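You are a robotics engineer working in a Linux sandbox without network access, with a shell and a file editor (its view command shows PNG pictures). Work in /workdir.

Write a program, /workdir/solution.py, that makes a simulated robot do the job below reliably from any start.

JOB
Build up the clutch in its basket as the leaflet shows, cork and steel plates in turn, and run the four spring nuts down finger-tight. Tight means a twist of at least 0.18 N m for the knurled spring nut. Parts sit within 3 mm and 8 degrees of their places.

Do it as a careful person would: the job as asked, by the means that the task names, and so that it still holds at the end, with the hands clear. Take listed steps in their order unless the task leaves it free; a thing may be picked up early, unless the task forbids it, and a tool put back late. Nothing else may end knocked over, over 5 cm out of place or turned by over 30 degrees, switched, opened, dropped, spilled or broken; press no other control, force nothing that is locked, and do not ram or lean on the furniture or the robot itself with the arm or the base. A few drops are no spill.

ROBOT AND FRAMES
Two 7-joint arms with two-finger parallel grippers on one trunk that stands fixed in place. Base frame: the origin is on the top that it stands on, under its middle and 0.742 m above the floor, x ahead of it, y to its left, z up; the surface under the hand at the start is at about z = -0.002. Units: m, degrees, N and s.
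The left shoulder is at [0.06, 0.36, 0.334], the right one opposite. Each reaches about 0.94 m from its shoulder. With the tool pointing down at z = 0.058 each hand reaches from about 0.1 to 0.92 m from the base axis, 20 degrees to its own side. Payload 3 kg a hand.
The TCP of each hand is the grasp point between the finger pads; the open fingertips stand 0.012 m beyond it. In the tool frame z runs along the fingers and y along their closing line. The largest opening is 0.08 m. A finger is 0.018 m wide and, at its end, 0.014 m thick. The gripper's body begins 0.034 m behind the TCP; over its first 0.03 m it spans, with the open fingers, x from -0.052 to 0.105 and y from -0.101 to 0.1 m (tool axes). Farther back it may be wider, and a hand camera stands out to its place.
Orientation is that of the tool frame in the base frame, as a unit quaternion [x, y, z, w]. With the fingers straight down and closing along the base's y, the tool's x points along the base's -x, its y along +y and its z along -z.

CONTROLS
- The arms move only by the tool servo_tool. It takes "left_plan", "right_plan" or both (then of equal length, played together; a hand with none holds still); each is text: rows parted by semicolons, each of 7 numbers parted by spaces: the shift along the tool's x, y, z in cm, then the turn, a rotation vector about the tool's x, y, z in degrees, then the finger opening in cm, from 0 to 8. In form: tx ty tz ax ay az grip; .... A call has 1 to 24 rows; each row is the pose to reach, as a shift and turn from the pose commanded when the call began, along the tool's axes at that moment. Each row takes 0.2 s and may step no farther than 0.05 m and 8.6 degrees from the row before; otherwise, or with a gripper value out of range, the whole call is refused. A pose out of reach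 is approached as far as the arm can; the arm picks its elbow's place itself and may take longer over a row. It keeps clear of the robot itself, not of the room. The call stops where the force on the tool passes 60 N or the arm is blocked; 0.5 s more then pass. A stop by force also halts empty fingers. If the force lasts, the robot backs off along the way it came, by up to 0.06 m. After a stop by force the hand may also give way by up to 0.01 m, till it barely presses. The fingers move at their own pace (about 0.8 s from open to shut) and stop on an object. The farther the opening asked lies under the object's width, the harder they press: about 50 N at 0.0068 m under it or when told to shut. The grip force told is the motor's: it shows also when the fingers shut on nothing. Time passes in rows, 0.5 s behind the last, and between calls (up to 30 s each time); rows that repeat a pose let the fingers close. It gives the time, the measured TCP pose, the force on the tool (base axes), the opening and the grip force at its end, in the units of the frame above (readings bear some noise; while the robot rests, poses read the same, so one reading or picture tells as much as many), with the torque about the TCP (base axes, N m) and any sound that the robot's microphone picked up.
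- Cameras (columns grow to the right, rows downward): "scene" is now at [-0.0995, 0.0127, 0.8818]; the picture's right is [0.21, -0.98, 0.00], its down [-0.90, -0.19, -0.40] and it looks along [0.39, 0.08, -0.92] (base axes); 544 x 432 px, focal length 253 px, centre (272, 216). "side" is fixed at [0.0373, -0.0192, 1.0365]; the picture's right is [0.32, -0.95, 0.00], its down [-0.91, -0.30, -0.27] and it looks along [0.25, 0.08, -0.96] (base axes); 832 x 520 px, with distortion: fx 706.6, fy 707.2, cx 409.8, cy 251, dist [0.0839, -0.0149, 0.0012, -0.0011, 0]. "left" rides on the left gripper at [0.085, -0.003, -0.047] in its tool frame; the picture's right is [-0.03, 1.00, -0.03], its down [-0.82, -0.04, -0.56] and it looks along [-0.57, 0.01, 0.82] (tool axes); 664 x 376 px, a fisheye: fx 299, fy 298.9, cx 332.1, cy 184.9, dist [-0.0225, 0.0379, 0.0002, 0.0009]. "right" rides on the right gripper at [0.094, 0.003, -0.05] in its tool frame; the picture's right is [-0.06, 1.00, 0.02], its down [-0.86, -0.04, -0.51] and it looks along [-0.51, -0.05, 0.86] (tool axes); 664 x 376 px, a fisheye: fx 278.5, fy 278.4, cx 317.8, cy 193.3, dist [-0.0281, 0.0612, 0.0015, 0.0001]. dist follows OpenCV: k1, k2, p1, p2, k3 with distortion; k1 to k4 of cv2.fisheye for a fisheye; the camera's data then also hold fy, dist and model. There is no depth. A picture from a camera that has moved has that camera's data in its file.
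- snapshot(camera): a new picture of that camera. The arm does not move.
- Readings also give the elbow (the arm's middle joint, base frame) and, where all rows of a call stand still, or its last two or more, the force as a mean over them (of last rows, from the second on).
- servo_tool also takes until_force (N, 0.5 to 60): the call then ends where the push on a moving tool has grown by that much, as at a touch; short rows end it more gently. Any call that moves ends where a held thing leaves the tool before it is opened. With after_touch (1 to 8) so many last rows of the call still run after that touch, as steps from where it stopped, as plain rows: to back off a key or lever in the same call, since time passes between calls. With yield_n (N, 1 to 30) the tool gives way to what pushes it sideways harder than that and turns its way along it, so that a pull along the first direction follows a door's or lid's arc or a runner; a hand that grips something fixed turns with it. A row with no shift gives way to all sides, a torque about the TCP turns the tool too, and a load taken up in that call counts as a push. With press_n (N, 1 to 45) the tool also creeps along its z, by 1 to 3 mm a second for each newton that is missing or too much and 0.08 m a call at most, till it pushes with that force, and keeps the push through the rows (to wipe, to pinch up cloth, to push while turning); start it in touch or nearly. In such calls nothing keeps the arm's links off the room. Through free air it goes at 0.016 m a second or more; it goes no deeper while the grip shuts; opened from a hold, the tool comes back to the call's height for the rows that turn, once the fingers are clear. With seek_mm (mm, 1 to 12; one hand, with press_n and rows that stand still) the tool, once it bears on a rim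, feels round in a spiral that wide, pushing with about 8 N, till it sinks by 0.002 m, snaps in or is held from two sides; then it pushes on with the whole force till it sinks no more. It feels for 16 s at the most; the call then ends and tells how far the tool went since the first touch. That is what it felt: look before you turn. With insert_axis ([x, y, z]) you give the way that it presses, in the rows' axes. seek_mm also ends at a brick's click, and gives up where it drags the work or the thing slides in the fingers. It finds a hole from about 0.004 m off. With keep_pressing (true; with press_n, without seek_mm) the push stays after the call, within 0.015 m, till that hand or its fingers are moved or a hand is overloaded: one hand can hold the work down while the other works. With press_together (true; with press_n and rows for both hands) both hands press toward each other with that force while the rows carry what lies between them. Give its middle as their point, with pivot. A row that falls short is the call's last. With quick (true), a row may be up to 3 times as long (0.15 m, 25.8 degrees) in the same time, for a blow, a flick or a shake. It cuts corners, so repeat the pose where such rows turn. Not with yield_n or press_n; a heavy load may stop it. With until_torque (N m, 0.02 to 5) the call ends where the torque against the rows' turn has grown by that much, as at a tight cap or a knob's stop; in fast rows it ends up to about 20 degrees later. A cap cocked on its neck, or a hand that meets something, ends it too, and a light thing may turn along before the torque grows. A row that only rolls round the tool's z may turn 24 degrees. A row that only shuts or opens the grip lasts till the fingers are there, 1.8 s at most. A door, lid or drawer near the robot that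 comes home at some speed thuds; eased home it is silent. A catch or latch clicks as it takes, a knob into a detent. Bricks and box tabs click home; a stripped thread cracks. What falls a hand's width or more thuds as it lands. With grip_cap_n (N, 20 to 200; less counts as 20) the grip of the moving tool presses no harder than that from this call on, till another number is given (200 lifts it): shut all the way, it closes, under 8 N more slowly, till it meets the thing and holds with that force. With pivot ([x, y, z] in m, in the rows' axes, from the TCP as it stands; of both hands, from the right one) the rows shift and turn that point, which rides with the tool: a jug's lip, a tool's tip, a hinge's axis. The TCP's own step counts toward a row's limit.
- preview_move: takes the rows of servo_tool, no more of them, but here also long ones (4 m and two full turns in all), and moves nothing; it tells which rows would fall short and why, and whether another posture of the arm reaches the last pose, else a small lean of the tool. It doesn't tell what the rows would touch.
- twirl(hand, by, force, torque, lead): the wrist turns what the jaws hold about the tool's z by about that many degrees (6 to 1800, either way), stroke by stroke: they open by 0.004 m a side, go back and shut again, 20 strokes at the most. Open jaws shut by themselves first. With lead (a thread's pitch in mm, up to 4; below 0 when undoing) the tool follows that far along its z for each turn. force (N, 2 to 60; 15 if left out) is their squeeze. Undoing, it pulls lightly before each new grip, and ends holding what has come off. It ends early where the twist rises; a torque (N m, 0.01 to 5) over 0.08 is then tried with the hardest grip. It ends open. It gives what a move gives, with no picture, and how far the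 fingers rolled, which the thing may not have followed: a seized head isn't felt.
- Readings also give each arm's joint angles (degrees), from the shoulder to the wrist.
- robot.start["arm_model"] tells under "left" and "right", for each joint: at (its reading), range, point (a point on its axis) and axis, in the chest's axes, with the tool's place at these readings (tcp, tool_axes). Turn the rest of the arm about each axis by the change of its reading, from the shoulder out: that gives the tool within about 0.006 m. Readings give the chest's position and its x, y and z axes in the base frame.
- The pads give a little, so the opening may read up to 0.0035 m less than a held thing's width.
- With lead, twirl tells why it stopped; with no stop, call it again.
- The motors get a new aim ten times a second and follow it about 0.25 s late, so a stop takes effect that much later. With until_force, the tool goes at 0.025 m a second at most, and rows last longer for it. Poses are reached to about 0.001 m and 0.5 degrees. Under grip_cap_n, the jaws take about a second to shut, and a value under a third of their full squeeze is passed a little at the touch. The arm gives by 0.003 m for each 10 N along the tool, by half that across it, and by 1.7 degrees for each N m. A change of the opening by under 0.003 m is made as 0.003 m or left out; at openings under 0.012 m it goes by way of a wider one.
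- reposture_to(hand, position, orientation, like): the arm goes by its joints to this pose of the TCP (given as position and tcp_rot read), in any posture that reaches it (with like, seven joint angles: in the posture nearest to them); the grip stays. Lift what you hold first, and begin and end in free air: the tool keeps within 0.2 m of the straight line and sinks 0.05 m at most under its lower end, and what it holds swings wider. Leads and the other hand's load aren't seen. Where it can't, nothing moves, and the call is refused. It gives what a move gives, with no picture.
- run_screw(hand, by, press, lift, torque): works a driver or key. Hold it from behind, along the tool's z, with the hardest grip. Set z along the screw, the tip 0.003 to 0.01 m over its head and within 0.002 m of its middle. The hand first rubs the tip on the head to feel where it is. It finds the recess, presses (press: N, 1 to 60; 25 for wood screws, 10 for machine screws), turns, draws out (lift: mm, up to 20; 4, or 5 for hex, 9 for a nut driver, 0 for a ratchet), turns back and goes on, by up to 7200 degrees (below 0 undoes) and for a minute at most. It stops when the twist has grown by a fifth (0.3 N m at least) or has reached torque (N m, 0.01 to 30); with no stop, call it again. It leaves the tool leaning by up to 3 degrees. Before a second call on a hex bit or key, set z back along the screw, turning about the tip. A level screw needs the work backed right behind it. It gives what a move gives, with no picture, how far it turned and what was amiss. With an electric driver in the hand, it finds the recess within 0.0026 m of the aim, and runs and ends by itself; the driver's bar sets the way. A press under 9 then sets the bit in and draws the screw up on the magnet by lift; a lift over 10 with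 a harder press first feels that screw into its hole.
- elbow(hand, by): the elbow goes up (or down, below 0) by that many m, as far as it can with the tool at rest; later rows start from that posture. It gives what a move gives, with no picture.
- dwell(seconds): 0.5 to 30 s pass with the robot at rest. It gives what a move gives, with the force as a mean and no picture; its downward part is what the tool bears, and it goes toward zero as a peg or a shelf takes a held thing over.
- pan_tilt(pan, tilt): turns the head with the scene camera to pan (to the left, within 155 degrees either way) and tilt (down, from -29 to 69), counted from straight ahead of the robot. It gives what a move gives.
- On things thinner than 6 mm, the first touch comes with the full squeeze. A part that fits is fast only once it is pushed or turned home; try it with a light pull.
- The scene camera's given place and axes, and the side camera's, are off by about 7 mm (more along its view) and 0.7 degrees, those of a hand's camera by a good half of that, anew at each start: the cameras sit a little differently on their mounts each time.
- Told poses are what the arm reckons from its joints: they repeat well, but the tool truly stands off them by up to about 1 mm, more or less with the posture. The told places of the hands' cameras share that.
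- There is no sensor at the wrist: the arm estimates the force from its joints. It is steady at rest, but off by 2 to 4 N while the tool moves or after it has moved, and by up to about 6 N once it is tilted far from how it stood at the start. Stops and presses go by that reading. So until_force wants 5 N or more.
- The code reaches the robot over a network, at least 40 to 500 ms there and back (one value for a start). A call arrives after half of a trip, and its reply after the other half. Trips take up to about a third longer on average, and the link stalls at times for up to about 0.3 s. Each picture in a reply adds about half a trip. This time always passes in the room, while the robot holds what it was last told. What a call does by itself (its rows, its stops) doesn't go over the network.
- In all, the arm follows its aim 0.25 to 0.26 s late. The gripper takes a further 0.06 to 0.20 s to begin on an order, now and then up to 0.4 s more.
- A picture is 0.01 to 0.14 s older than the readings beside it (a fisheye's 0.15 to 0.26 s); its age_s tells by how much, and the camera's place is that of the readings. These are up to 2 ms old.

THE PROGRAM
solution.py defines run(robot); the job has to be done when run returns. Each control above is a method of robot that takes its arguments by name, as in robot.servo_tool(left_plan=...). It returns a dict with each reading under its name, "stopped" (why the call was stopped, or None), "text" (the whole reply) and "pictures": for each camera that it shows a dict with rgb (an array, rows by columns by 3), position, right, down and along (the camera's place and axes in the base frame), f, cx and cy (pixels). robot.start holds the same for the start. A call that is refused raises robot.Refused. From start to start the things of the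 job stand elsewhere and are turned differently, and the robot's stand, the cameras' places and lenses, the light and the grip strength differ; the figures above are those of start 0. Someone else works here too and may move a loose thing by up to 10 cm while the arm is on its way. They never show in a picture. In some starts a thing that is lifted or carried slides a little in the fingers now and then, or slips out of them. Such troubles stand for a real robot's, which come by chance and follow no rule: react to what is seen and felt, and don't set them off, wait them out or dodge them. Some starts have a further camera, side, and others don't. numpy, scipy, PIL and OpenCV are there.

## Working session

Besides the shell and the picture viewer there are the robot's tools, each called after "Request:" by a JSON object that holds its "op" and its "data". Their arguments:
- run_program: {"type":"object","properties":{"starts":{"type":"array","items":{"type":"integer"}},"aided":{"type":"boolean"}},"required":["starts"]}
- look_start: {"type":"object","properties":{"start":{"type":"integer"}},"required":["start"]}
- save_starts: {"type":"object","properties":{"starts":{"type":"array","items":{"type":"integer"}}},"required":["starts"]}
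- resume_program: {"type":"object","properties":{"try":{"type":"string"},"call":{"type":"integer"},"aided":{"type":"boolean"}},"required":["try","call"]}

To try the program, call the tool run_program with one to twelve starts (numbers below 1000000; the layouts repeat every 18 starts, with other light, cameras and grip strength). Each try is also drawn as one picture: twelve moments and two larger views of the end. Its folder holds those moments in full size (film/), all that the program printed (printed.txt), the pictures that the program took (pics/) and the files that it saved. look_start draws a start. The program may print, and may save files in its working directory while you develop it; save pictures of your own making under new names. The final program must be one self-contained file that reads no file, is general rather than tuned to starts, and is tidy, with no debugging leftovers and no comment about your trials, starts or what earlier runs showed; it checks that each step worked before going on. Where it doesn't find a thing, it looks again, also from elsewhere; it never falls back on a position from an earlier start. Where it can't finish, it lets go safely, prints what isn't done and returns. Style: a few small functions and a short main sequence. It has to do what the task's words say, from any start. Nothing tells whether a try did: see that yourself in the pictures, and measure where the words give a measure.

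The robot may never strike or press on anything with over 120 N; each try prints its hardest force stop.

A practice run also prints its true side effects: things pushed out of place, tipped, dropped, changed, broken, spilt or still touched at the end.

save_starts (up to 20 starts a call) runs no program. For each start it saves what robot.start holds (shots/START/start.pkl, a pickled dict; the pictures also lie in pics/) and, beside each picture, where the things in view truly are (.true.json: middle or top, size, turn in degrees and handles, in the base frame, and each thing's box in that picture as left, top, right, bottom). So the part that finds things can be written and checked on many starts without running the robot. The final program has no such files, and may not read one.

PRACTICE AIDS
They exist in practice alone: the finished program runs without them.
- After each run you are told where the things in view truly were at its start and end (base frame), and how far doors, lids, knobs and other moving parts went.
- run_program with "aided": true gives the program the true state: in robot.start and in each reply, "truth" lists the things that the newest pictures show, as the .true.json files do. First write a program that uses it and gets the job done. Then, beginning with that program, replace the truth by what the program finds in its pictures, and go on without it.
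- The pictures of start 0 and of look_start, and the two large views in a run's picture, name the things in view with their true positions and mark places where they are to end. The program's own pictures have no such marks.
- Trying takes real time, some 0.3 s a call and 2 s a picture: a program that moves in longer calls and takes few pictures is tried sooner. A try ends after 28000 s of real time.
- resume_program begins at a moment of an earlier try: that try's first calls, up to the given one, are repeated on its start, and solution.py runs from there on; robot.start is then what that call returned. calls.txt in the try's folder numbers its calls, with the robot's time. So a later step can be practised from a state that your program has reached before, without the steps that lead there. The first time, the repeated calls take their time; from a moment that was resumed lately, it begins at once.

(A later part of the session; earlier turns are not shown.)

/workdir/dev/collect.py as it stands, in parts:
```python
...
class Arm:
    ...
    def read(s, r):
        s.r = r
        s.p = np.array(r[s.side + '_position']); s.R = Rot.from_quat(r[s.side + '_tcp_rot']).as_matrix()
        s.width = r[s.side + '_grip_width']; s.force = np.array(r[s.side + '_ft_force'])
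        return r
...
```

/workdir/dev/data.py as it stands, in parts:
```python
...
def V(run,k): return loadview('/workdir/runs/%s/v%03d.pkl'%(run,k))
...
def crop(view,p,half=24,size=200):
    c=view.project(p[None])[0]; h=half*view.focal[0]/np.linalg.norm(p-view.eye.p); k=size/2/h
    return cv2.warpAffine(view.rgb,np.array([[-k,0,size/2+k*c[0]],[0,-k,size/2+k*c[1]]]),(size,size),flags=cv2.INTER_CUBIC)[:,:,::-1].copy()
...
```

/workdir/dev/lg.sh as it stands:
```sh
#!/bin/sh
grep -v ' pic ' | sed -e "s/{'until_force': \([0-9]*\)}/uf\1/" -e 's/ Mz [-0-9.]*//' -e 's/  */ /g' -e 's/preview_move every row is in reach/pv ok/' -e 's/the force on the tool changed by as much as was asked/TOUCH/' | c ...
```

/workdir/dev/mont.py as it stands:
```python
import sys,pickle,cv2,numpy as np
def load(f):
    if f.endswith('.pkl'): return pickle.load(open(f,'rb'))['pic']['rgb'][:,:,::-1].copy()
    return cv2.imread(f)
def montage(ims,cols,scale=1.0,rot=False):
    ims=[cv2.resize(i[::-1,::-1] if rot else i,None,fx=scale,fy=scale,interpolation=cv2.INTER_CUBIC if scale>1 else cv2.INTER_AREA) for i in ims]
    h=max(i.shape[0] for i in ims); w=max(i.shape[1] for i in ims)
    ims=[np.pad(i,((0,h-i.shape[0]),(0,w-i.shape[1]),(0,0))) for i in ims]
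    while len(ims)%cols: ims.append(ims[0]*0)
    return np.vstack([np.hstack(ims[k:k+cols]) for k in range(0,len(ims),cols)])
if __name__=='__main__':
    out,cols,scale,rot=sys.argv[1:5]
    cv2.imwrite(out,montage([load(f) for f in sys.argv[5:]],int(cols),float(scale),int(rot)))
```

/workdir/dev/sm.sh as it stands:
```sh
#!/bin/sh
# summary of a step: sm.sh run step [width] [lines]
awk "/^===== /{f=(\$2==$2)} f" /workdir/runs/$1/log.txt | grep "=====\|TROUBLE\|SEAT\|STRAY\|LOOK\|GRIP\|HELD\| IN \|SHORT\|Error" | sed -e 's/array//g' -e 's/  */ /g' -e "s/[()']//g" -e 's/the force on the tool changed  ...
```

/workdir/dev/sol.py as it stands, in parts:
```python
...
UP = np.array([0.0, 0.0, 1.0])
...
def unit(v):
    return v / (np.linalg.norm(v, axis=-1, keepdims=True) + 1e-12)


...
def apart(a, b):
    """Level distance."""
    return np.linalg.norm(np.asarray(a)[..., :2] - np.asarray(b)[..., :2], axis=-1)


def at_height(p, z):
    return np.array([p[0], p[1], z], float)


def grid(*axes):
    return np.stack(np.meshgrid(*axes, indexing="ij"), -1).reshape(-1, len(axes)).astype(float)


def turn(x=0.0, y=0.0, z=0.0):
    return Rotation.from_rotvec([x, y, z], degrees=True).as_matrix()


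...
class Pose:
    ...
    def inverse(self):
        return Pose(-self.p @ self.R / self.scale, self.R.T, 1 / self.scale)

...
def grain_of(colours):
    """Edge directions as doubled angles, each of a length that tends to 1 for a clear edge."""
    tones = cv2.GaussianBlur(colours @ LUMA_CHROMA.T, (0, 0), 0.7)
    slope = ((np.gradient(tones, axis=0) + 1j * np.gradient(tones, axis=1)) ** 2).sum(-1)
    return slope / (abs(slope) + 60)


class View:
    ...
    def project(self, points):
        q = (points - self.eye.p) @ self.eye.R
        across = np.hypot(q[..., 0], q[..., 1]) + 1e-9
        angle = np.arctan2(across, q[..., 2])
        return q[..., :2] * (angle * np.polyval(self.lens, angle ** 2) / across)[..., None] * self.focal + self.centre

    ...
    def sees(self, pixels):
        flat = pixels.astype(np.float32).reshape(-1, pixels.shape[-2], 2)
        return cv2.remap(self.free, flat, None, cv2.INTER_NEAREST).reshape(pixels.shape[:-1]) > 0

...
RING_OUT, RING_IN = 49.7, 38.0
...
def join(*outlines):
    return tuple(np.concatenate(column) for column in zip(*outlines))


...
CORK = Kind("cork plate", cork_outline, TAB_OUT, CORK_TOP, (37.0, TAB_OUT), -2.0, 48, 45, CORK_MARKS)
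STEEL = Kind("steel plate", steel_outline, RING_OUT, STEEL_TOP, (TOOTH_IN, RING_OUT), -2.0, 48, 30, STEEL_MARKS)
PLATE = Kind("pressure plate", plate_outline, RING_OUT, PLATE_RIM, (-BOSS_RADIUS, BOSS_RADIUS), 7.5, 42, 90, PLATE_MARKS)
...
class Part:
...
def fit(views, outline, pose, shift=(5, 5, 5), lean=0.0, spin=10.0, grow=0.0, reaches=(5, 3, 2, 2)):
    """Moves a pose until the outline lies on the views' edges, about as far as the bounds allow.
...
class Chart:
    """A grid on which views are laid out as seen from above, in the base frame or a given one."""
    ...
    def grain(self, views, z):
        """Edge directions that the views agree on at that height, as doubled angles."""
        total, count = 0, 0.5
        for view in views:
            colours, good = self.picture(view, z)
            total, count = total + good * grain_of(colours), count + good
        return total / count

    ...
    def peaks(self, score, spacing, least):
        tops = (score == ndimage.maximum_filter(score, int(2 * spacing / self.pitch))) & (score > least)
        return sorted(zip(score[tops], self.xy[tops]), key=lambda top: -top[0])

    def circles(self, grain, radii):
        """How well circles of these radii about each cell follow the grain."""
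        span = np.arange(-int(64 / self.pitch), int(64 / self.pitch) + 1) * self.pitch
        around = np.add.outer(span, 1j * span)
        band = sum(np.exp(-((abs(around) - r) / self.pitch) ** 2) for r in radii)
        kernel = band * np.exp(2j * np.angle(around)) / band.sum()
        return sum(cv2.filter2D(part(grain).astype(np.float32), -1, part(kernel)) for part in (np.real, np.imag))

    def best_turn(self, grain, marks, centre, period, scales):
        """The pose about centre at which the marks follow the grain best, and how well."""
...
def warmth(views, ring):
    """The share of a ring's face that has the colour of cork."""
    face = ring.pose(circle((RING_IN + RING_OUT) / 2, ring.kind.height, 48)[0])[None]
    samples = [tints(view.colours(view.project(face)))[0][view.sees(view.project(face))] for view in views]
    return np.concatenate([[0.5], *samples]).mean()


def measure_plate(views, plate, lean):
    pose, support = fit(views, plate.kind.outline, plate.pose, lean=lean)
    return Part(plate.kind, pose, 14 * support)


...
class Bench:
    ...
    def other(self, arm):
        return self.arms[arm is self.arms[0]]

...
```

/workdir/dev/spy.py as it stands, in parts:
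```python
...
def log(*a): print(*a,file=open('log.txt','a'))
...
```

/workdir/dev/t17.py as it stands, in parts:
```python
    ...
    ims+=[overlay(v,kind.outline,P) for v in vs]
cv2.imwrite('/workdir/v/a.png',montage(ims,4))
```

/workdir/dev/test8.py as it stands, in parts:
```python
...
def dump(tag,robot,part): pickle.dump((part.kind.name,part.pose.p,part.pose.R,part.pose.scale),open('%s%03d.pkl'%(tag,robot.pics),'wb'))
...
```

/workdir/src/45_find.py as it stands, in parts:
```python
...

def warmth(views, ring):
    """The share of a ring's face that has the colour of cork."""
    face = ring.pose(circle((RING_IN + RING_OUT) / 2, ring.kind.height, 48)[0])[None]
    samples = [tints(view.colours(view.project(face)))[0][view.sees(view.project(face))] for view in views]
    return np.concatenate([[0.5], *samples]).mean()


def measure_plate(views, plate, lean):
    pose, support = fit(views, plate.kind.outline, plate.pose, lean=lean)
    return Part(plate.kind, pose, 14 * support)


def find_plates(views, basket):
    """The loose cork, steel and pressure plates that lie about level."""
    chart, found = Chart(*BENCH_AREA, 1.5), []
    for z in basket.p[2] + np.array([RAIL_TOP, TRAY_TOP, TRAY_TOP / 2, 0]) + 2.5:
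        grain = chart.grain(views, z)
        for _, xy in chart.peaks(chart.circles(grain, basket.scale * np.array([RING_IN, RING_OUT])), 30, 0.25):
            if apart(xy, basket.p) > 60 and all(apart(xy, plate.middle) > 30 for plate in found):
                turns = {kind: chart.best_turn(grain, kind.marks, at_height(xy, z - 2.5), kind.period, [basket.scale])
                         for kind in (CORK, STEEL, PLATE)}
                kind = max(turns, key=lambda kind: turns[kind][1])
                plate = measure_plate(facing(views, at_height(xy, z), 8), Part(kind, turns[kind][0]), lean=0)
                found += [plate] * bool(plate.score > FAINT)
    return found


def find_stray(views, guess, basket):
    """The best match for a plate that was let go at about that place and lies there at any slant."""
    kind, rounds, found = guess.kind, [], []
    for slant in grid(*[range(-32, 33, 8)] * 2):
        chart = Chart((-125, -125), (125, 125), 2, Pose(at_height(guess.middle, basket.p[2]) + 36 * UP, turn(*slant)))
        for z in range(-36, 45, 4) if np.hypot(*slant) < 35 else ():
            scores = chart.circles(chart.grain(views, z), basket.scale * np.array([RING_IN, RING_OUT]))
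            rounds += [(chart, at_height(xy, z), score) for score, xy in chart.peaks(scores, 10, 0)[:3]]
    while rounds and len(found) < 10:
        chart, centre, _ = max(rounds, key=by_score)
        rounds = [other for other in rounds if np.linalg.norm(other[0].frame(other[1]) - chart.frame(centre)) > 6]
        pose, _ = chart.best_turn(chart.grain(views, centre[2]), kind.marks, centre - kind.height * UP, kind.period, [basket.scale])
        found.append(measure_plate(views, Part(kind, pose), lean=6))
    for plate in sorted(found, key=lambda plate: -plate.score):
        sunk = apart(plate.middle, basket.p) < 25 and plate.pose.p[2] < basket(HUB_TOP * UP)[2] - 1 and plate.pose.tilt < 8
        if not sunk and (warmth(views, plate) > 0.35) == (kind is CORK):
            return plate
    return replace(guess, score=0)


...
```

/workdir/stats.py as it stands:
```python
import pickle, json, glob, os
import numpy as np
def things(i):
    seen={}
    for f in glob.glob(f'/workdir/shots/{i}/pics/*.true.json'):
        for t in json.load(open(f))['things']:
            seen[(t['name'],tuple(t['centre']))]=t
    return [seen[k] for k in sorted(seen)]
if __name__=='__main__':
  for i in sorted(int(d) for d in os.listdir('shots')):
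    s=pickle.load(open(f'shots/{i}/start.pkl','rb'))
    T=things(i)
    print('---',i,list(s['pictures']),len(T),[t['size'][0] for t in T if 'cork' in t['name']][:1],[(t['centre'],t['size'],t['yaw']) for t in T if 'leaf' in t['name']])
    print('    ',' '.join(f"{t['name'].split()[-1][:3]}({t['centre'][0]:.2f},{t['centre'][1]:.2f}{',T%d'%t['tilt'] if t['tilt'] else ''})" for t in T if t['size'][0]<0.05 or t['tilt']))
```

```bash
cd /workdir
sh dev/sm.sh 021_start10 2 120 22; sh dev/sm.sh 021_start21 1 120 9; cd dev; cat > t19.py <<'E'
from data import *
import sys
ims=[]
for a in sys.argv[3:]:
    run,ks,p=a.split(':'); p=np.array(p.split(','),float)
    for k in ks.split(','):
        im=crop(V(run,int(k)),p,float(sys.argv[2]),1600//max(int(sys.argv[1]),4)); cv2.putText(im,run+' '+k,(3,14),0,.45,(0,255,255),1); ims.append(im)
cv2.imwrite('/workdir/v/a.png',montage(ims,int(sys.argv[1])))
E
python3 t19.py 5 75 021_start0:118,119,120:245,68,44 021_start15:208,209,210:241,115,37 021_start15:175,176:277,272,16 021_start21:207,208:336,-77,20
```

```text
===== 2 cork plate
 LOOK pic 165 cork [393 411 12] t0 s10.5 -> cork [394 412 13] t0 s10.9 [plate, [ 0.03, 0.42, -0.57], 0]
 GRIP cork [394 412 13] t0 s10.9 w16.5 [ 0.56 -49.42 10.16] h0.4 ax[-0.22 -0.13] s1.072
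TROUBLE the TEST drop
 SEAT 2 pic 169 False []
 STRAY cork [339 187 5] t12 s9.5 from [331.99 183.85 103.47]
 LOOK pic 194 cork [339 187 5] t12 s10.0 -> cork [339 186 5] t12 s9.1 [plate, [ 0.91, 0.65, -0.18], 12]
 GRIP cork [339 186 5] t12 s9.1 w17.4 [ 0.08 50.36 11.28] h179.8 ax[ 0.12 -0.01] s1.072
 HELD cork plate pic 196 [ 0.15 50.18 11.47] h-179.7 ax[0.19 0.37] s1.072 [plate, [-0.13, -0.49, 0.22], 0]
 HELD cork plate pic 197 [-0.56 49.84 11.25] h-179.7 ax[ 2.47 -0.21] s1.072 [plate, [ 1.2 , -1.38, 0.16], 3]
 HELD cork plate pic 198 [-0.6 50.19 10.71] h180.0 ax[ 3.85 -0.91] s1.072 [plate, [ 0.88, -1.41, -0.65], 1]
TROUBLE the right hand fell short
SHORT right [315.53 113.1 112.1 ] h139.5 ax[ 3.33 -1.8 ] s1.000
 SEAT 2 pic 201 False []
 STRAY cork [256 252 12] t0 s9.6 from [331.99 183.85 103.47]
 STRAY cork [256 252 12] t0 s10.3 from [256.08 253.1 12.1 ]
 LOOK pic 226 cork [256 252 12] t0 s10.0 -> cork [256 252 12] t0 s10.0 [plate, [1.11, 0.62, 0.35], 0]
 GRIP cork [256 252 12] t0 s10.0 w17.4 [ 0.06 50.2 10.13] h135.3 ax[ 0.08 -0.1 ] s1.072
 HELD cork plate pic 228 [-0.31 50.1 10.25] h135.3 ax[ 0.01 -0.09] s1.072 [plate, [1.03, 0.43, 0.32], 0]
 HELD cork plate pic 229 [-0.66 50.32 10.36] h135.4 ax[ 0.09 -0.14] s1.072 [plate, [ 1.19, -0.09, -0.54], 0]
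 HELD cork plate pic 230 [-0.36 49.93 10.31] h135.4 ax[0.09 0.01] s1.072 [plate, [1.39, 0.61, 0.21], 0]
TROUBLE the cork plate does not go in
===== 1 steel plate
 LOOK pic 66 steel [ 280 -246 17] t0 s10.1 -> steel [ 279 -247 18] t0 s9.4 [plate, [ 0.69, 0.65, -0.87], 0]
 GRIP steel [ 279 -247 18] t0 s9.4 w14.0 [ 0.61 45.17 11.64] h-120.2 ax[ 0.07 -0.09] s1.080
TROUBLE the TEST drop
 SEAT 1 pic 70 False []
 STRAY steel [ 284 -233 18] t2 s10.0 from [ 296.73 -196.34 108.35]
 LOOK pic 95 steel [ 284 -233 18] t2 s10.0 -> steel [ 283 -234 18] t0 s9.2 [plate, [ 0.65, 1.02, -1.33], 0]
 GRIP steel [ 283 -234 18] t0 s9.2 w14.0 [ 0.08 45.2 10.23] h-90.2 ax[-0.45 0. ] s1.080
TROUBLE the TEST drop
```

View /workdir/v/a.png

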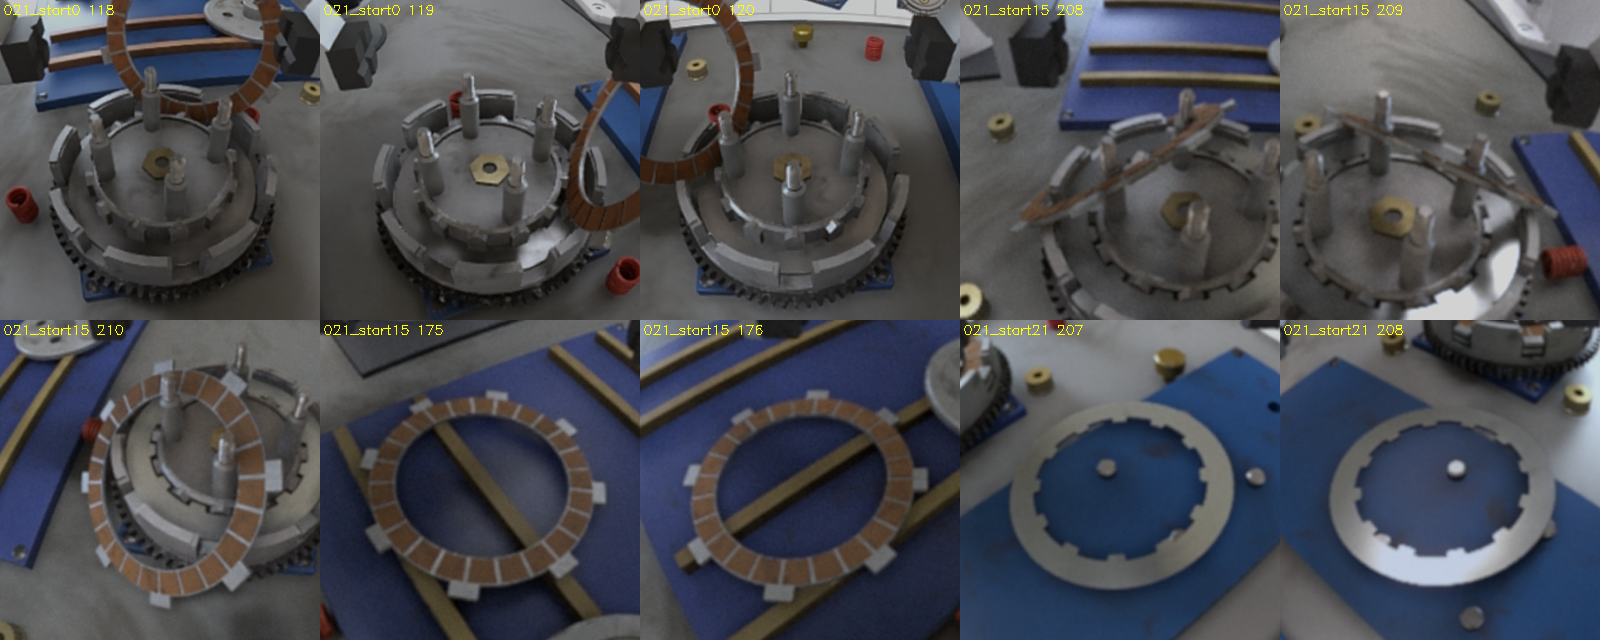

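```bash
cd /workdir && awk '/HELD cork plate pic 228/{f=1} f' runs/021_start10/log.txt | head -8 | grep -v "{'stopped" | sh dev/lg.sh 170; grep "^basket" runs/021_start10/log.txt; sh dev/sm.sh 021_start10 2 120 60 | tail -n +23;  grep -h " IN " runs/021_start{2,7,12,15}/log.txt | sed 's/.*\[\(.*\)\] h.*/\1/' | awk '{printf "%s ", $3}'; cd dev; python3 t19.py 5 75 021_start10:96,162,169,201,232:283,76,30
```

```text
 #930 t1968 servo r uf12 [243.4 108. 87.9] h-130.3 [0.16 0.2 ] F [0.1, 1.6, -1.6] w17.4 56.0 [ 33 22 33 136 -26 27 -143] 
 #931 t1969 servo r [244.7 107.9 87.8] h-129.9 [0.16 0.2 ] F [0.5, 1.8, -1.2] w17.4 56.1 [ 33 22 33 136 -26 28 -143] 
 #932 t1973 servo r uf7 [244.8 108.5 58. ] h-129.9 [0.16 0.2 ] F [0.3, 1.5, -1.8] w17.4 55.8 [ 36 27 29 134 -31 25 -140] TOUCH 
 #933 t1990 servo r {'press_n': 8, 'seek_mm': 3, 'insert_axis': [-0.0035048061054042427, 0.0027786390869900075, 0.9999899976994708]} [246.7 109.4 57.5] h-129.6 [-0.15 0.0
 #934 t1992 servo r [246.3 109. 108.3] h-130.2 [0.1 0.05] F [0.8, 1.9, -3.8] w17.4 55.6 [ 28 20 38 136 -24 30 -144] 
basket [282.98  75.88  -9.38] h4.8 ax[0. 0.] s1.072 [283.26  76.14  -8.84] h4.5 ax[0. 0.] s1.072 [282.54  75.68  -9.24] h4.8 ax[0. 0.] s1.072
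 SEAT 2 pic 233 False []
 STRAY cork [256 253 12] t0 s10.0 from [331.99 183.85 103.47]
 STRAY cork [257 253 12] t0 s10.4 from [256.2 254.08 11.19]
 LOOK pic 258 cork [257 253 12] t0 s10.0 -> cork [256 253 11] t0 s9.6 [plate, [0.64, 0.55, 0.56], 0]
 GRIP cork [256 253 11] t0 s9.6 w17.4 [ 0.17 49.95 9.85] h134.9 ax[ 0.29 -0.1 ] s1.072
 HELD cork plate pic 260 [-0.21 50.22 10.06] h135.4 ax[ 0.57 -0.01] s1.072 [plate, [ 0.91, 0.47, -0.67], 0]
 HELD cork plate pic 261 [-0.5 50.28 10.25] h135.4 ax[ 0.59 -0.13] s1.072 [plate, [1.23, 0.26, 0.06], 1]
 HELD cork plate pic 262 [-0.53 50.24 10.13] h135.3 ax[ 0.56 -0.09] s1.072 [plate, [ 1.24, -0.22, -0.01], 0]
TROUBLE the cork plate does not go in
 SEAT 2 pic 265 False []
 STRAY cork [256 253 12] t0 s9.6 from [331.99 183.85 103.47]
 STRAY cork [256 253 11] t0 s10.5 from [255.89 253.12 11.71]
 LOOK pic 290 cork [256 253 11] t0 s10.0 -> cork [257 253 11] t0 s9.0 [plate, [0.48, 0.81, 0.64], 0]
 GRIP cork [257 253 11] t0 s9.0 w16.5 [-0.05 49.68 12.01] h0.1 ax[-0.11 0.1 ] s1.072
 HELD cork plate pic 292 [-0.7 50.86 11.83] h-0.1 ax[-0.41 -0.45] s1.072 [plate, [ 1.7 , -0.42, 0.26], 0]
 HELD cork plate pic 293 [-0.54 50.29 11.92] h-0.0 ax[-0.84 -0.3 ] s1.072 [plate, [1.38, 0.07, 0.07], 1]
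 HELD cork plate pic 294 [-0.29 50.5 11.63] h-0.0 ax[-1.2 -0.65] s1.072 [plate, [ 0.93, -0.12, -0.36], 0]
TROUBLE the cork plate does not go in
 SEAT 2 pic 297 False []
 STRAY cork [254 109 40] t2 s7.5 from [331.99 183.85 103.47]
 STRAY cork [ 298 -235 13] t0 s12.0 from [ 297.78 -235.25 11.93]
 LOOK pic 322 cork [254 109 40] t2 s10.0 -> cork [254 109 40] t2 s8.1 [plate, [ 0.94, -0.19, 0.24], 2]
 GRIP cork [254 109 40] t2 s8.1 w16.5 [ -0.04 -50. 10.1 ] h45.1 ax[ 0.05 -0.18] s1.072
 HELD cork plate pic 324 [ -0.4 -50.42 10.45] h45.3 ax[ 0.19 -0.08] s1.072 [plate, [-0.35, 0.34, 0.05], 0]
 HELD cork plate pic 325 [ -0.73 -50.38 9.95] h44.8 ax[0.56 0.05] s1.072 [plate, [ 0.1 , 0.07, -0.93], 9]
 IN [-0. 1.01 44.04] h1.4 ax[-2.6 2.48] s1.000
 STRAY cork [281 76 34] t14 s7.5 from [282.54 75.68 26.68]
 SEAT 2 pic 328 True []
45.01 47.28 42.55 46.35 39.78 40.54 41.84 44.12 41.61 42.89 41.07 39.06 44.32 55.11 55.6 43.7 44.26 69.54 69.39 69.35 69.38 41.27 46.36 41.74 45.74 43.3 38.67 45.1 43.7 42.34 45.35 45.33 44.28 
```

View /workdir/v/a.png

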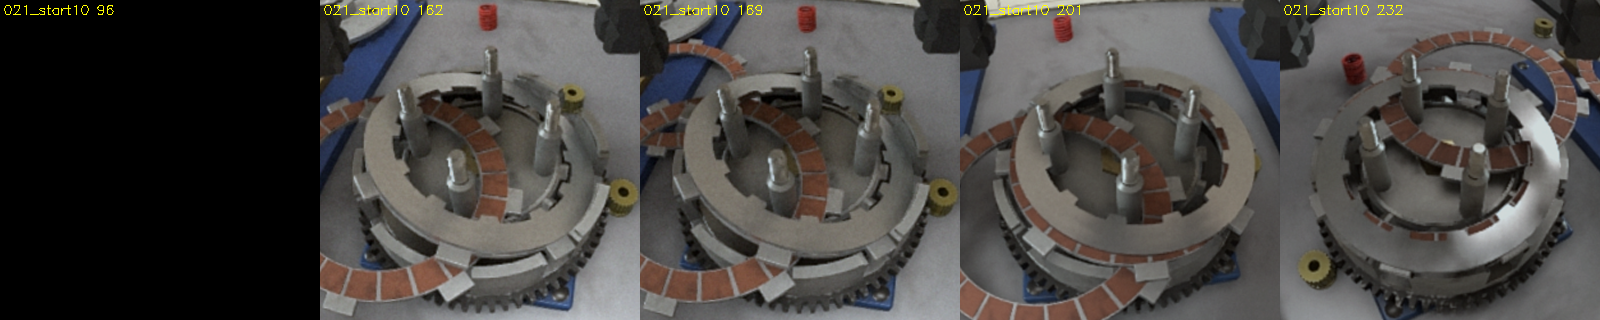

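```bash
cd /workdir && sh dev/sm.sh 021_start10 0 120 60 | grep "STRAY\|SEAT\|TROUBLE\| IN" | tail -7; cd dev; cat >> data.py <<'E'
KN={'cork-':'CORK','tooth':'STEEL','press':'PLATE','brass':'BUTTON','clutc':'SPRING','knurl':'NUT'}
def truths(vs):
    import sol
    T={}
    for v in vs:
        for t in v.truth or []:
            if t['name'][:5] in KN and 'leaflet' not in t['name']: T[t['name'],tuple(t['centre'])]=(getattr(sol,KN[t['name'][:5]]),np.array(t['centre'])*1000,t['tilt'],t['yaw'])
    return list(T.values())
def seats3(pattern='021*'):
    import os,sol
    for d in sorted(glob.glob('/workdir/runs/'+pattern)):
        if not os.path.exists(d+'/state.pkl'): continue
        S={k:sol.Pose(*v) for k,v in pickle.load(open(d+'/state.pkl','rb')).items()}; run=os.path.basename(d)
        for n,k,ok in re.findall(r'SEAT (\d+) pic (\d+) (\w+)',open(d+'/log.txt').read()):
            yield run,int(n),int(k),ok=='True',S
E
cat > t20.py <<'E'
from data import *
from sol import *
import multiprocessing as mp
def job(c):
    run,n,k,ok,S=c; views=[V(run,j) for j in range(k-2,k+1)]; B=S[views[0].side]; rounds=[]
    for slant in grid(*[range(-48, 49, 8)] * 2):
        chart = Chart((-125, -125), (125, 125), 2, Pose(B.p + 36 * UP, turn(*slant)))
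        for z in range(-36, 45, 4) if np.hypot(*slant) < 49 else ():
            scores = chart.circles(chart.grain(views, z), B.scale * np.array([RING_IN, RING_OUT]))
            rounds += [(*slant,*xy, z, score) for score, xy in chart.peaks(scores, 10, 0)[:3]]
    return (run,k),np.array(rounds)
if __name__=='__main__':
    C=[]
    for i,c in enumerate(c for c in seats3() if c[1]<6):
        run,n,k,ok,S=c; B=S['B']
        st=[t for t in truths([V(run,k)]) if t[0].marks and apart(t[1],B.p)<100 and (apart(t[1],B.p)>2.5 or t[2]%180>1 or (B.inverse()(t[1])[2]>40 and t[0] is not PLATE))]
        if (st and not(run.endswith('t10') and k>330)) or (not st and n<5 and i%2): C.append(c)
    print(len(C))
    pickle.dump(dict(mp.Pool(2).map(job,C)),open('rounds.pkl','wb'))
E
OMP_NUM_THREADS=1 timeout 570 python3 t20.py
```

```text
TROUBLE the cork plate is not on its seat
 STRAY cork [244 98 40] t1 s8.1 from [282.54 75.68 21.32]
 SEAT 0 pic 66 False []
 STRAY cork [244 98 40] t0 s7.9 from [285.31 77.48 41.99]
TROUBLE the cork plate slipped out
 STRAY cork [285 74 42] t23 s6.5 from [282.54 75.68 21.32]
 SEAT 0 pic 95 True []
62
```

```bash
cd /workdir && sh dev/sm.sh 021_start10 0 120 9 | tail -6; cd dev; cat > t21.py <<'E'
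from data import *
from sol import *
import sol,multiprocessing as mp
R=pickle.load(open('rounds.pkl','rb'))
def agree(views,part,outline=None):
    tot=n=0
    for v in views:
        if not hasattr(v,'g'): v.g=grain_of(110*np.log(v.rgb.transpose(1,0,2).astype(np.float32)+25))
        P,T=outline or part.kind.outline(part.pose.inverse()(v.eye.p)); px=v.project(part.pose(P)); al=unit(v.project(part.pose(P+.1*T))-px)@[1,1j]; ok=v.sees(px)
        g=ndimage.map_coordinates(v.g,px[ok].T,order=1); tot+=-(g*al[ok]**-2).real.sum(); n+=max(ok.sum(),.3*len(P))
    return tot/n
def job(c):
    run,n,k,ok,S=c; views=[V(run,j) for j in range(k-2,k+1)]; B=S[views[0].side]; r=R[run,k]; r=r[np.argsort(-r[:,5])]
    st=[t for t in truths(views) if t[0].marks and apart(t[1],B.p)<100 and (apart(t[1],B.p)>2.5 or t[2]%180>1 or (B.inverse()(t[1])[2]>40 and t[0] is not PLATE))]
    kind=[CORK,STEEL,CORK,STEEL,CORK,PLATE][n]
    cen=Rotation.from_rotvec(np.c_[r[:,:2],0*r[:,0]],degrees=True).apply(r[:,2:5]); out=[]
    while len(out)<14:
        chart=Chart((-125,-125),(125,125),2,Pose(B.p+36*UP,turn(*r[0,:2]))); c0=r[0,2:5]; top=r[0,5]
        keep=np.linalg.norm(cen-cen[0],axis=1)+.5*apart(r,r[0])>9; r,cen=r[keep],cen[keep]
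        pose,t=chart.best_turn(chart.grain(views,c0[2]),kind.marks,c0-kind.height*UP,kind.period,[B.scale])
        vs=[v for v in views if unit(v.eye.p-pose.p)@pose.R[:,2]>.35] or views
        p=measure_plate(vs,Part(kind,pose),6); q=B.inverse()(p.pose.p)
        true=any(np.linalg.norm(s[1]-p.middle)<3 and s[0] is kind for s in st)
        sunk=np.hypot(*q[:2])<25 and q[2]<39 and p.pose.tilt<8
        if true or not sunk and apart(p.middle,B.p)<100 and (warmth(vs,p)>.35)==(kind is CORK): out.append((true,len(out),p.score,agree(vs,p),agree(vs,p,kind.marks),warmth(vs,p),q,p.pose.tilt,len(vs)))
        else: out.append(None)
    f=lambda o:'#%d s%.1f a%.2f m%.2f w%.1f %s t%.0f v%d'%(*o[1:6],o[6].round().astype(int),*o[7:]) if o else '-'
    best=lambda tv:max((o for o in out if o and o[0]==tv),key=lambda o:o[3],default=None)
    return len(st),f'{run[9:]} {n} {k} '+' '.join(s[0].name[0]+str(s[2]) for s in st)+' T '+f(best(True))+' | J '+f(best(False))
if __name__=='__main__':
    for _,l in sorted(mp.Pool(2).map(job,[c for c in seats3() if (c[0],c[2]) in R]),key=lambda x:x[0]>0): print(re.sub(' +',' ',l))
E
OMP_NUM_THREADS=1 timeout 570 python3 t21.py
```

```text
TROUBLE the TEST drop
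 SEAT 0 pic 33 False []
 STRAY cork [254 101 23] t34 s4.0 from [272.17 83.09 104.35]
 LOOK pic 58 cork [237 393 11] t0 s10.1 -> cork [237 393 12] t0 s9.7 [plate, [1.19, 0.31, 0.14], 0]
 GRIP cork [237 393 12] t0 s9.7 w17.4 [ 0.27 49.29 11.29] h45.0 ax[0.1 0.05] s1.072
 HELD cork plate pic 60 [-0.07 48.99 11.66] h44.6 ax[-0.39 -0.37] s1.072 [plate, [0.6 , 0.36, 0.67], 0]Traceback (most recent call last):
  File "/workdir/dev/t21.py", line 4, in <module>
    R=pickle.load(open('rounds.pkl','rb'))
                  ~~~~^^^^^^^^^^^^^^^^^^^
FileNotFoundError: [Errno 2] No such file or directory: 'rounds.pkl'
```

```bash
cd /workdir/dev; sed -i 's/range(-48, 49, 8)/range(-45, 46, 9)/; s/range(-36, 45, 4) if np.hypot(\*slant) < 49/range(-35, 36, 5) if np.hypot(*slant) < 47/; s/(-125, -125), (125, 125), 2,/(-125, -125), (125, 125), 2.5,/' t20.py; sed -i 's/(125,125),2,/(125,125),2.5,/' t21.py; time OMP_NUM_THREADS=1 python3 t20.py && OMP_NUM_THREADS=1 python3 t21.py
```

```text
62
0 0 62 T - | J -
12 0 33 T - | J -
12 0 92 T - | J #2 s3.8 a0.17 m0.13 w0.6 [ 0 -1 35] t10 v3
12 2 108 T - | J #8 s4.7 a0.18 m0.15 w0.7 [ 1 0 26] t10 v3
12 4 181 T - | J -
15 1 41 T - | J #1 s2.8 a0.09 m0.02 w0.2 [16 -9 46] t42 v2
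15 3 115 T - | J #2 s2.7 a0.13 m0.05 w0.2 [-11 13 47] t42 v2
15 4 152 T - | J -
17 0 93 T - | J #1 s2.9 a0.13 m0.08 w0.5 [ 3 -2 43] t32 v3
17 2 109 T - | J #2 s3.7 a0.16 m0.09 w0.8 [-2 0 37] t11 v3
17 3 147 T - | J #7 s4.1 a0.19 m0.12 w0.3 [ 0 0 37] t8 v3
2 0 63 T - | J #0 s5.9 a0.22 m0.28 w0.5 [ 0 0 42] t0 v3
2 2 79 T - | J #0 s5.5 a0.17 m0.25 w0.6 [ 0 0 42] t0 v3
2 3 116 T - | J #7 s3.1 a0.14 m0.08 w0.0 [ 15 -13 48] t48 v2
21 0 33 T - | J -
21 1 70 T - | J #8 s3.3 a0.16 m0.07 w0.2 [-13 9 47] t40 v2
21 1 154 T - | J #7 s3.3 a0.13 m0.07 w0.0 [-24 13 53] t45 v2
21 3 212 T - | J #12 s2.4 a0.10 m0.05 w0.2 [ -1 -11 35] t22 v3
21 3 362 T - | J #10 s2.5 a0.09 m0.04 w0.2 [ -2 -11 35] t22 v3
21 3 512 T - | J #7 s2.4 a0.09 m0.05 w0.2 [ 1 -18 30] t23 v3
37 0 34 T - | J #8 s3.6 a0.15 m0.07 w0.5 [-1 -2 36] t21 v3
37 1 71 T - | J #2 s3.0 a0.13 m0.08 w0.0 [ 18 -11 51] t45 v2
37 3 87 T - | J #10 s3.8 a0.15 m0.09 w0.0 [-2 -1 39] t9 v3
37 4 124 T - | J #1 s4.6 a0.19 m0.13 w0.7 [-1 -2 42] t8 v3
4 1 41 T - | J #13 s3.2 a0.12 m0.07 w0.1 [19 -5 58] t46 v2
4 1 99 T - | J #13 s3.8 a0.10 m0.02 w0.3 [10 1 32] t35 v2
4 2 136 T - | J -
4 3 174 T - | J #6 s3.9 a0.17 m0.10 w0.0 [-9 2 32] t34 v2
4 4 210 T - | J -
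7 0 62 T - | J -
7 0 121 T - | J #9 s3.6 a0.14 m0.12 w0.5 [ 1 -2 42] t18 v3
7 1 158 T - | J #4 s3.0 a0.14 m0.05 w0.0 [17 -3 49] t44 v2
7 3 174 T - | J #2 s3.2 a0.15 m0.08 w0.0 [-11 16 52] t46 v2
0 0 120 c67 T - | J #2 s3.2 a0.13 m0.11 w0.6 [33 65 71] t37 v2
0 0 150 c179 c1 T #0 s9.0 a0.54 m0.59 w0.9 [ 0 0 47] t1 v3 | J #7 s4.3 a0.21 m0.21 w0.7 [ 0 0 53] t9 v3
0 0 153 c179 c1 T #0 s8.9 a0.53 m0.57 w0.9 [ 0 0 47] t1 v3 | J #10 s5.3 a0.26 m0.22 w0.9 [-1 0 44] t6 v3
0 0 183 c180 c0 T #0 s8.9 a0.54 m0.51 w0.9 [-1 0 47] t0 v3 | J #1 s5.5 a0.27 m0.21 w0.9 [ 0 -1 43] t6 v3
0 0 186 c180 c0 T #0 s8.8 a0.54 m0.51 w0.9 [ 0 0 47] t0 v3 | J #2 s5.4 a0.26 m0.21 w0.9 [ 0 -1 43] t6 v3
0 0 216 c180 c0 T #0 s9.2 a0.56 m0.57 w0.9 [ 0 -1 48] t0 v3 | J #6 s5.2 a0.27 m0.24 w0.8 [-1 0 43] t6 v3
10 0 33 c42 T #0 s10.2 a0.68 m0.86 w1.0 [-27 27 37] t42 v1 | J #6 s6.0 a0.31 m0.46 w0.7 [-27 24 28] t39 v1
10 0 63 c1 c19 T #1 s8.2 a0.48 m0.52 w0.9 [-34 23 44] t1 v3 | J #5 s3.7 a0.16 m0.09 w0.6 [ 3 -2 50] t19 v3
10 0 66 c1 c19 T #1 s8.2 a0.48 m0.51 w0.9 [-34 23 44] t1 v3 | J #3 s3.7 a0.18 m0.14 w0.7 [ 3 -2 50] t19 v3
10 0 95 c18 c23 T #0 s7.4 a0.44 m0.41 w0.9 [ 2 -2 46] t23 v3 | J #2 s3.7 a0.20 m0.11 w0.6 [ 2 -2 54] t20 v3
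10 1 102 c18 c23 T - | J -
10 1 132 c18 c23 T - | J #11 s3.8 a0.13 m0.06 w0.3 [11 6 51] t28 v2
10 1 162 c5 s17 c17 T #3 s7.6 a0.37 m0.40 w0.1 [ 1 -2 45] t16 v3 | J #2 s5.4 a0.25 m0.27 w0.1 [ 1 -1 42] t20 v3
10 2 169 c5 s17 c17 T #1 s8.2 a0.47 m0.51 w0.8 [-25 34 45] t5 v3 | J -
10 2 201 c2 s2 c2 T #2 s7.7 a0.50 m0.54 w0.9 [-24 34 44] t2 v3 | J -
10 2 233 c2 s2 c2 T #9 s7.9 a0.48 m0.52 w0.8 [-25 34 44] t2 v3 | J -
10 2 265 c2 s2 c2 T #3 s7.7 a0.47 m0.52 w0.8 [-24 34 44] t2 v3 | J -
10 2 297 c2 s2 c2 T #12 s8.1 a0.49 m0.52 w0.9 [-24 33 44] t2 v3 | J -
10 2 328 c14 s30 c112 T #0 s7.7 a0.48 m0.47 w0.9 [-1 0 39] t14 v3 | J #2 s5.1 a0.31 m0.26 w0.8 [-2 1 44] t7 v3
12 3 115 s19 T #6 s8.7 a0.57 m0.49 w0.2 [-31 78 31] t18 v3 | J #2 s4.4 a0.29 m0.28 w0.2 [-29 77 26] t24 v2
12 3 144 s33 T - | J #4 s2.8 a0.11 m0.03 w0.1 [ 12 -15 49] t45 v2
15 2 78 c31 T #0 s9.3 a0.55 m0.48 w1.0 [-61 -42 27] t31 v2 | J #1 s3.6 a0.14 m0.10 w0.5 [-59 -43 23] t21 v3
15 4 210 c42 T #10 s9.7 a0.66 m0.80 w1.0 [ 27 -27 39] t42 v1 | J -
15 4 279 c42 T #1 s9.3 a0.58 m0.64 w0.9 [ 27 -27 38] t42 v3 | J -
15 4 348 c42 T #6 s9.6 a0.64 m0.80 w1.0 [ 27 -27 39] t42 v1 | J -
15 4 417 c42 T #1 s9.3 a0.60 m0.63 w0.9 [ 27 -27 39] t42 v3 | J #10 s3.8 a0.14 m0.10 w0.4 [ 30 -14 48] t36 v2
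17 0 33 c32 T #0 s11.0 a0.76 m0.86 w1.0 [ 43 -49 29] t32 v1 | J #9 s5.2 a0.30 m0.32 w0.6 [ 33 -51 15] t36 v1
17 0 63 c3 T #0 s8.9 a0.62 m0.63 w1.0 [-3 -3 44] t3 v3 | J #8 s4.7 a0.26 m0.22 w0.8 [-2 -3 40] t8 v3
7 0 91 c29 T - | J -
real	5m37.932s
user	10m49.933s
sys	0m0.362s
```

```bash
cd /workdir
python3 - <<'E'
p='src/45_find.py'; s=open(p).read()
a=s.index('def measure_plate'); b=s.index('def find_plates')
s=s[:a]+'''def measure_plate(views, plate, lean):
    pose, support = fit(not_edge_on(views, plate), plate.kind.outline, plate.pose, lean=lean)
    return Part(plate.kind, pose, 13 * support)


'''+s[b:]
s=s.replace('''def warmth(views, ring):''','''def not_edge_on(views, plate):
    return [view for view in views if unit(view.eye.p - plate.middle) @ plate.pose.R[:, 2] > 0.35] or views


def warmth(views, ring):''').replace('''[view.sees(view.project(face))] for view in views]''','''[view.sees(view.project(face))] for view in not_edge_on(views, ring)]''')
a=s.index('def find_stray'); b=s.index('    for plate in sorted(found')
s=s[:a]+'''def find_stray(views, guess, basket, reach):
    """The best match for a loose plate that lies within reach of the guess, at any slant."""
    kind, rounds, found = guess.kind, [], []
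    for slant in grid(*[range(-45, 46, 9)] * 2):
        chart = Chart([-reach - 45] * 2, [reach + 45] * 2, 2.5, Pose(at_height(guess.middle, basket.p[2] + 36), turn(*slant)))
        for z in range(-35, 36, 5) if np.hypot(*slant) < 47 else ():
            scores = chart.circles(chart.grain(views, z), basket.scale * np.array([RING_IN, RING_OUT]))
            peaks = chart.peaks(scores * (apart(chart.xy, (0, 0)) < reach), 10, 0)
            rounds += [(np.r_[chart.frame(at_height(xy, z)), slant / 2], chart, at_height(xy, z), score) for score, xy in peaks[:3]]
    while rounds and len(found) < 30:
        key, chart, centre, _ = max(rounds, key=by_score)
        rounds = [other for other in rounds if np.linalg.norm(other[0] - key) > 8]
        pose, _ = chart.best_turn(chart.grain(views, centre[2]), kind.marks, centre - kind.height * UP, kind.period, [basket.scale])
        found.append(measure_plate(views, Part(kind, pose), lean=6))
'''+s[b:]
open(p,'w').write(s)
E
sh dev/sm.sh 021_start2 6 135 12; sh dev/sm.sh 021_start4 7 135 14; sh dev/sm.sh 021_start12 8 135 14;  sh dev/sm.sh 021_start17 7 135 8; sh dev/sm.sh 021_start37 6 135 8
```

```text
===== 6 thrust button
 LOOK pic 164 thrus [ 69 -115 4] t0 s15.7 -> thrus [ 67 -116 3] t0 s20.9 [button, [0.71, 0.72, 1.09], 0]
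 GRIP thrus [ 67 -116 3] t0 s20.9 w17.5 [ 0.14 0.74 24.89] h-110.1 ax[-0.25 -0.04] s1.021
TROUBLE the TEST drop
 SEAT 6 pic 168 False []
 LOOK pic 193 thrus [238 -71 -1] t0 s6.0 -> nut [239 -74 -2] t90 s8.3 [button, [3.21, 4.9 , 3.15], 63]
 LOOK pic 218 thrus [238 -71 0] t0 s6.3 -> nut [238 -75 -5] t90 s7.9 [button, [3.53, 5.73, 5.65], 63]
 LOOK pic 243 thrus [237 -71 -1] t0 s3.9 -> nut [239 -75 -5] t90 s7.9 [button, [3.35, 5.89, 6.18], 63]
TROUBLE no loose thrust button is in sight
 SEAT 6 pic 246 False []
 LOOK pic 271 thrus [238 -71 -1] t0 s5.9 -> nut [240 -75 -4] t90 s7.6 [button, [2.25, 6.23, 4.74], 63]
 LOOK pic 296 thrus [238 -71 -1] t0 s5.7 -> nut [240 -75 -3] t90 s7.3 [button, [1.95, 5.64, 4.15], 63]
===== 7 spring
 LOOK pic 259 sprin [287 -85 7] t0 s29.9 -> sprin [286 -86 7] t0 s29.2 [spring, [ 0.58, -0.45, -0.34], 0]
 GRIP sprin [286 -86 7] t0 s29.2 w14.8 [-0.18 -0.43 21.7 ] h80.1 ax[0.19 0.31] s1.014
TROUBLE the TEST drop
 SEAT 7 pic 263 False []
 LOOK pic 288 sprin [247 -49 5] t90 s16.6 -> sprin [248 -49 5] t90 s17.7 [spring, [-0.82, 0.36, -1.14], 90]
TROUBLE something is in the way beside the spring
 SEAT 7 pic 292 False []
 LOOK pic 317 sprin [247 -49 6] t90 s14.8 -> sprin [248 -49 5] t90 s20.0 [spring, [-0.96, 0.31, -0.71], 90]
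TROUBLE stopped in row 1 right hand: TOUCH
 SEAT 7 pic 321 False []
 LOOK pic 346 sprin [248 -49 5] t90 s13.5 -> sprin [247 -49 4] t90 s19.5 [spring, [-0.26, -0.41, 0.39], 90]
TROUBLE stopped in row 1 right hand: TOUCH
 SEAT 7 pic 350 False []
===== 8 spring
 LOOK pic 238 sprin [193 23 9] t0 s28.4 -> sprin [193 23 9] t0 s32.2 [spring, [-0.16, 0.18, 0.31], 0]
 GRIP sprin [193 23 9] t0 s32.2 w15.9 [-0.15 0.33 22.75] h150.0 ax[ 0.08 -0.14] s1.085
TROUBLE the TEST drop
 SEAT 8 pic 242 False []
 LOOK pic 267 sprin [282 6 56] t0 s19.7 -> sprin [281 6 56] t0 s24.3 [spring, [ 0.1 , -0.47, -0.02], 180]
TROUBLE stopped in row 1 left hand: TOUCH
 SEAT 8 pic 271 False []
 LOOK pic 296 sprin [282 6 57] t0 s14.2 -> sprin [281 7 56] t0 s25.4 [spring, [ 0.07, -0.52, 0.41], 180]
TROUBLE stopped in row 1 left hand: TOUCH
 SEAT 8 pic 300 False []
 LOOK pic 325 sprin [281 6 57] t0 s13.2 -> sprin [281 6 56] t0 s18.7 [spring, [-0.01, -0.37, 0.02], 180]
TROUBLE something is in the way beside the spring
 SEAT 8 pic 329 False []
===== 7 spring
 LOOK pic 262 sprin [211 10 4] t0 s21.2 -> sprin [211 11 4] t0 s19.8 [spring, [-0.35, 0.22, 0.12], 0]
TROUBLE stopped in row 1 right hand: TOUCH
 SEAT 7 pic 266 False []
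 LOOK pic 291 sprin [212 11 4] t0 s29.5 -> sprin [211 11 4] t0 s18.3 [spring, [-0.48, -0.03, 0.43], 0]
TROUBLE something is in the way beside the spring
 SEAT 7 pic 295 False []
 LOOK pic 320 sprin [212 11 4] t0 s29.4 -> sprin [212 11 4] t0 s18.0 [spring, [-0.63, 0.09, -0. ], 0]
===== 6 thrust button
 LOOK pic 164 thrus [448 -76 7] t90 s12.2 -> thrus [448 -75 8] t90 s11.7 [button, [-1.24, 0.38, 0.41], 90]
 GRIP thrus [448 -75 8] t90 s11.7 w7.0 [-0.15 0.26 6.91] h-179.8 ax[57.3 0.16] s1.014
 LOOK pic 168 thrus [384 -44 7] t90 s20.0 -> thrus [382 -43 8] t90 s10.5 [button, [0.06, 0.05, 0.13], 90]
 GRIP thrus [382 -43 8] t90 s10.5 w7.0 [-0.04 0.39 6.83] h0.0 ax[-57.3 -0.01] s1.014
 HELD thrust button pic 170 [0. 0.26 6.79] h0.0 ax[-57.3 -0.01] s1.014 [button, [ 0.15, -0.2 , 0.7 ], 45]
TROUBLE the TEST drop
 SEAT 6 pic 173 False []
```

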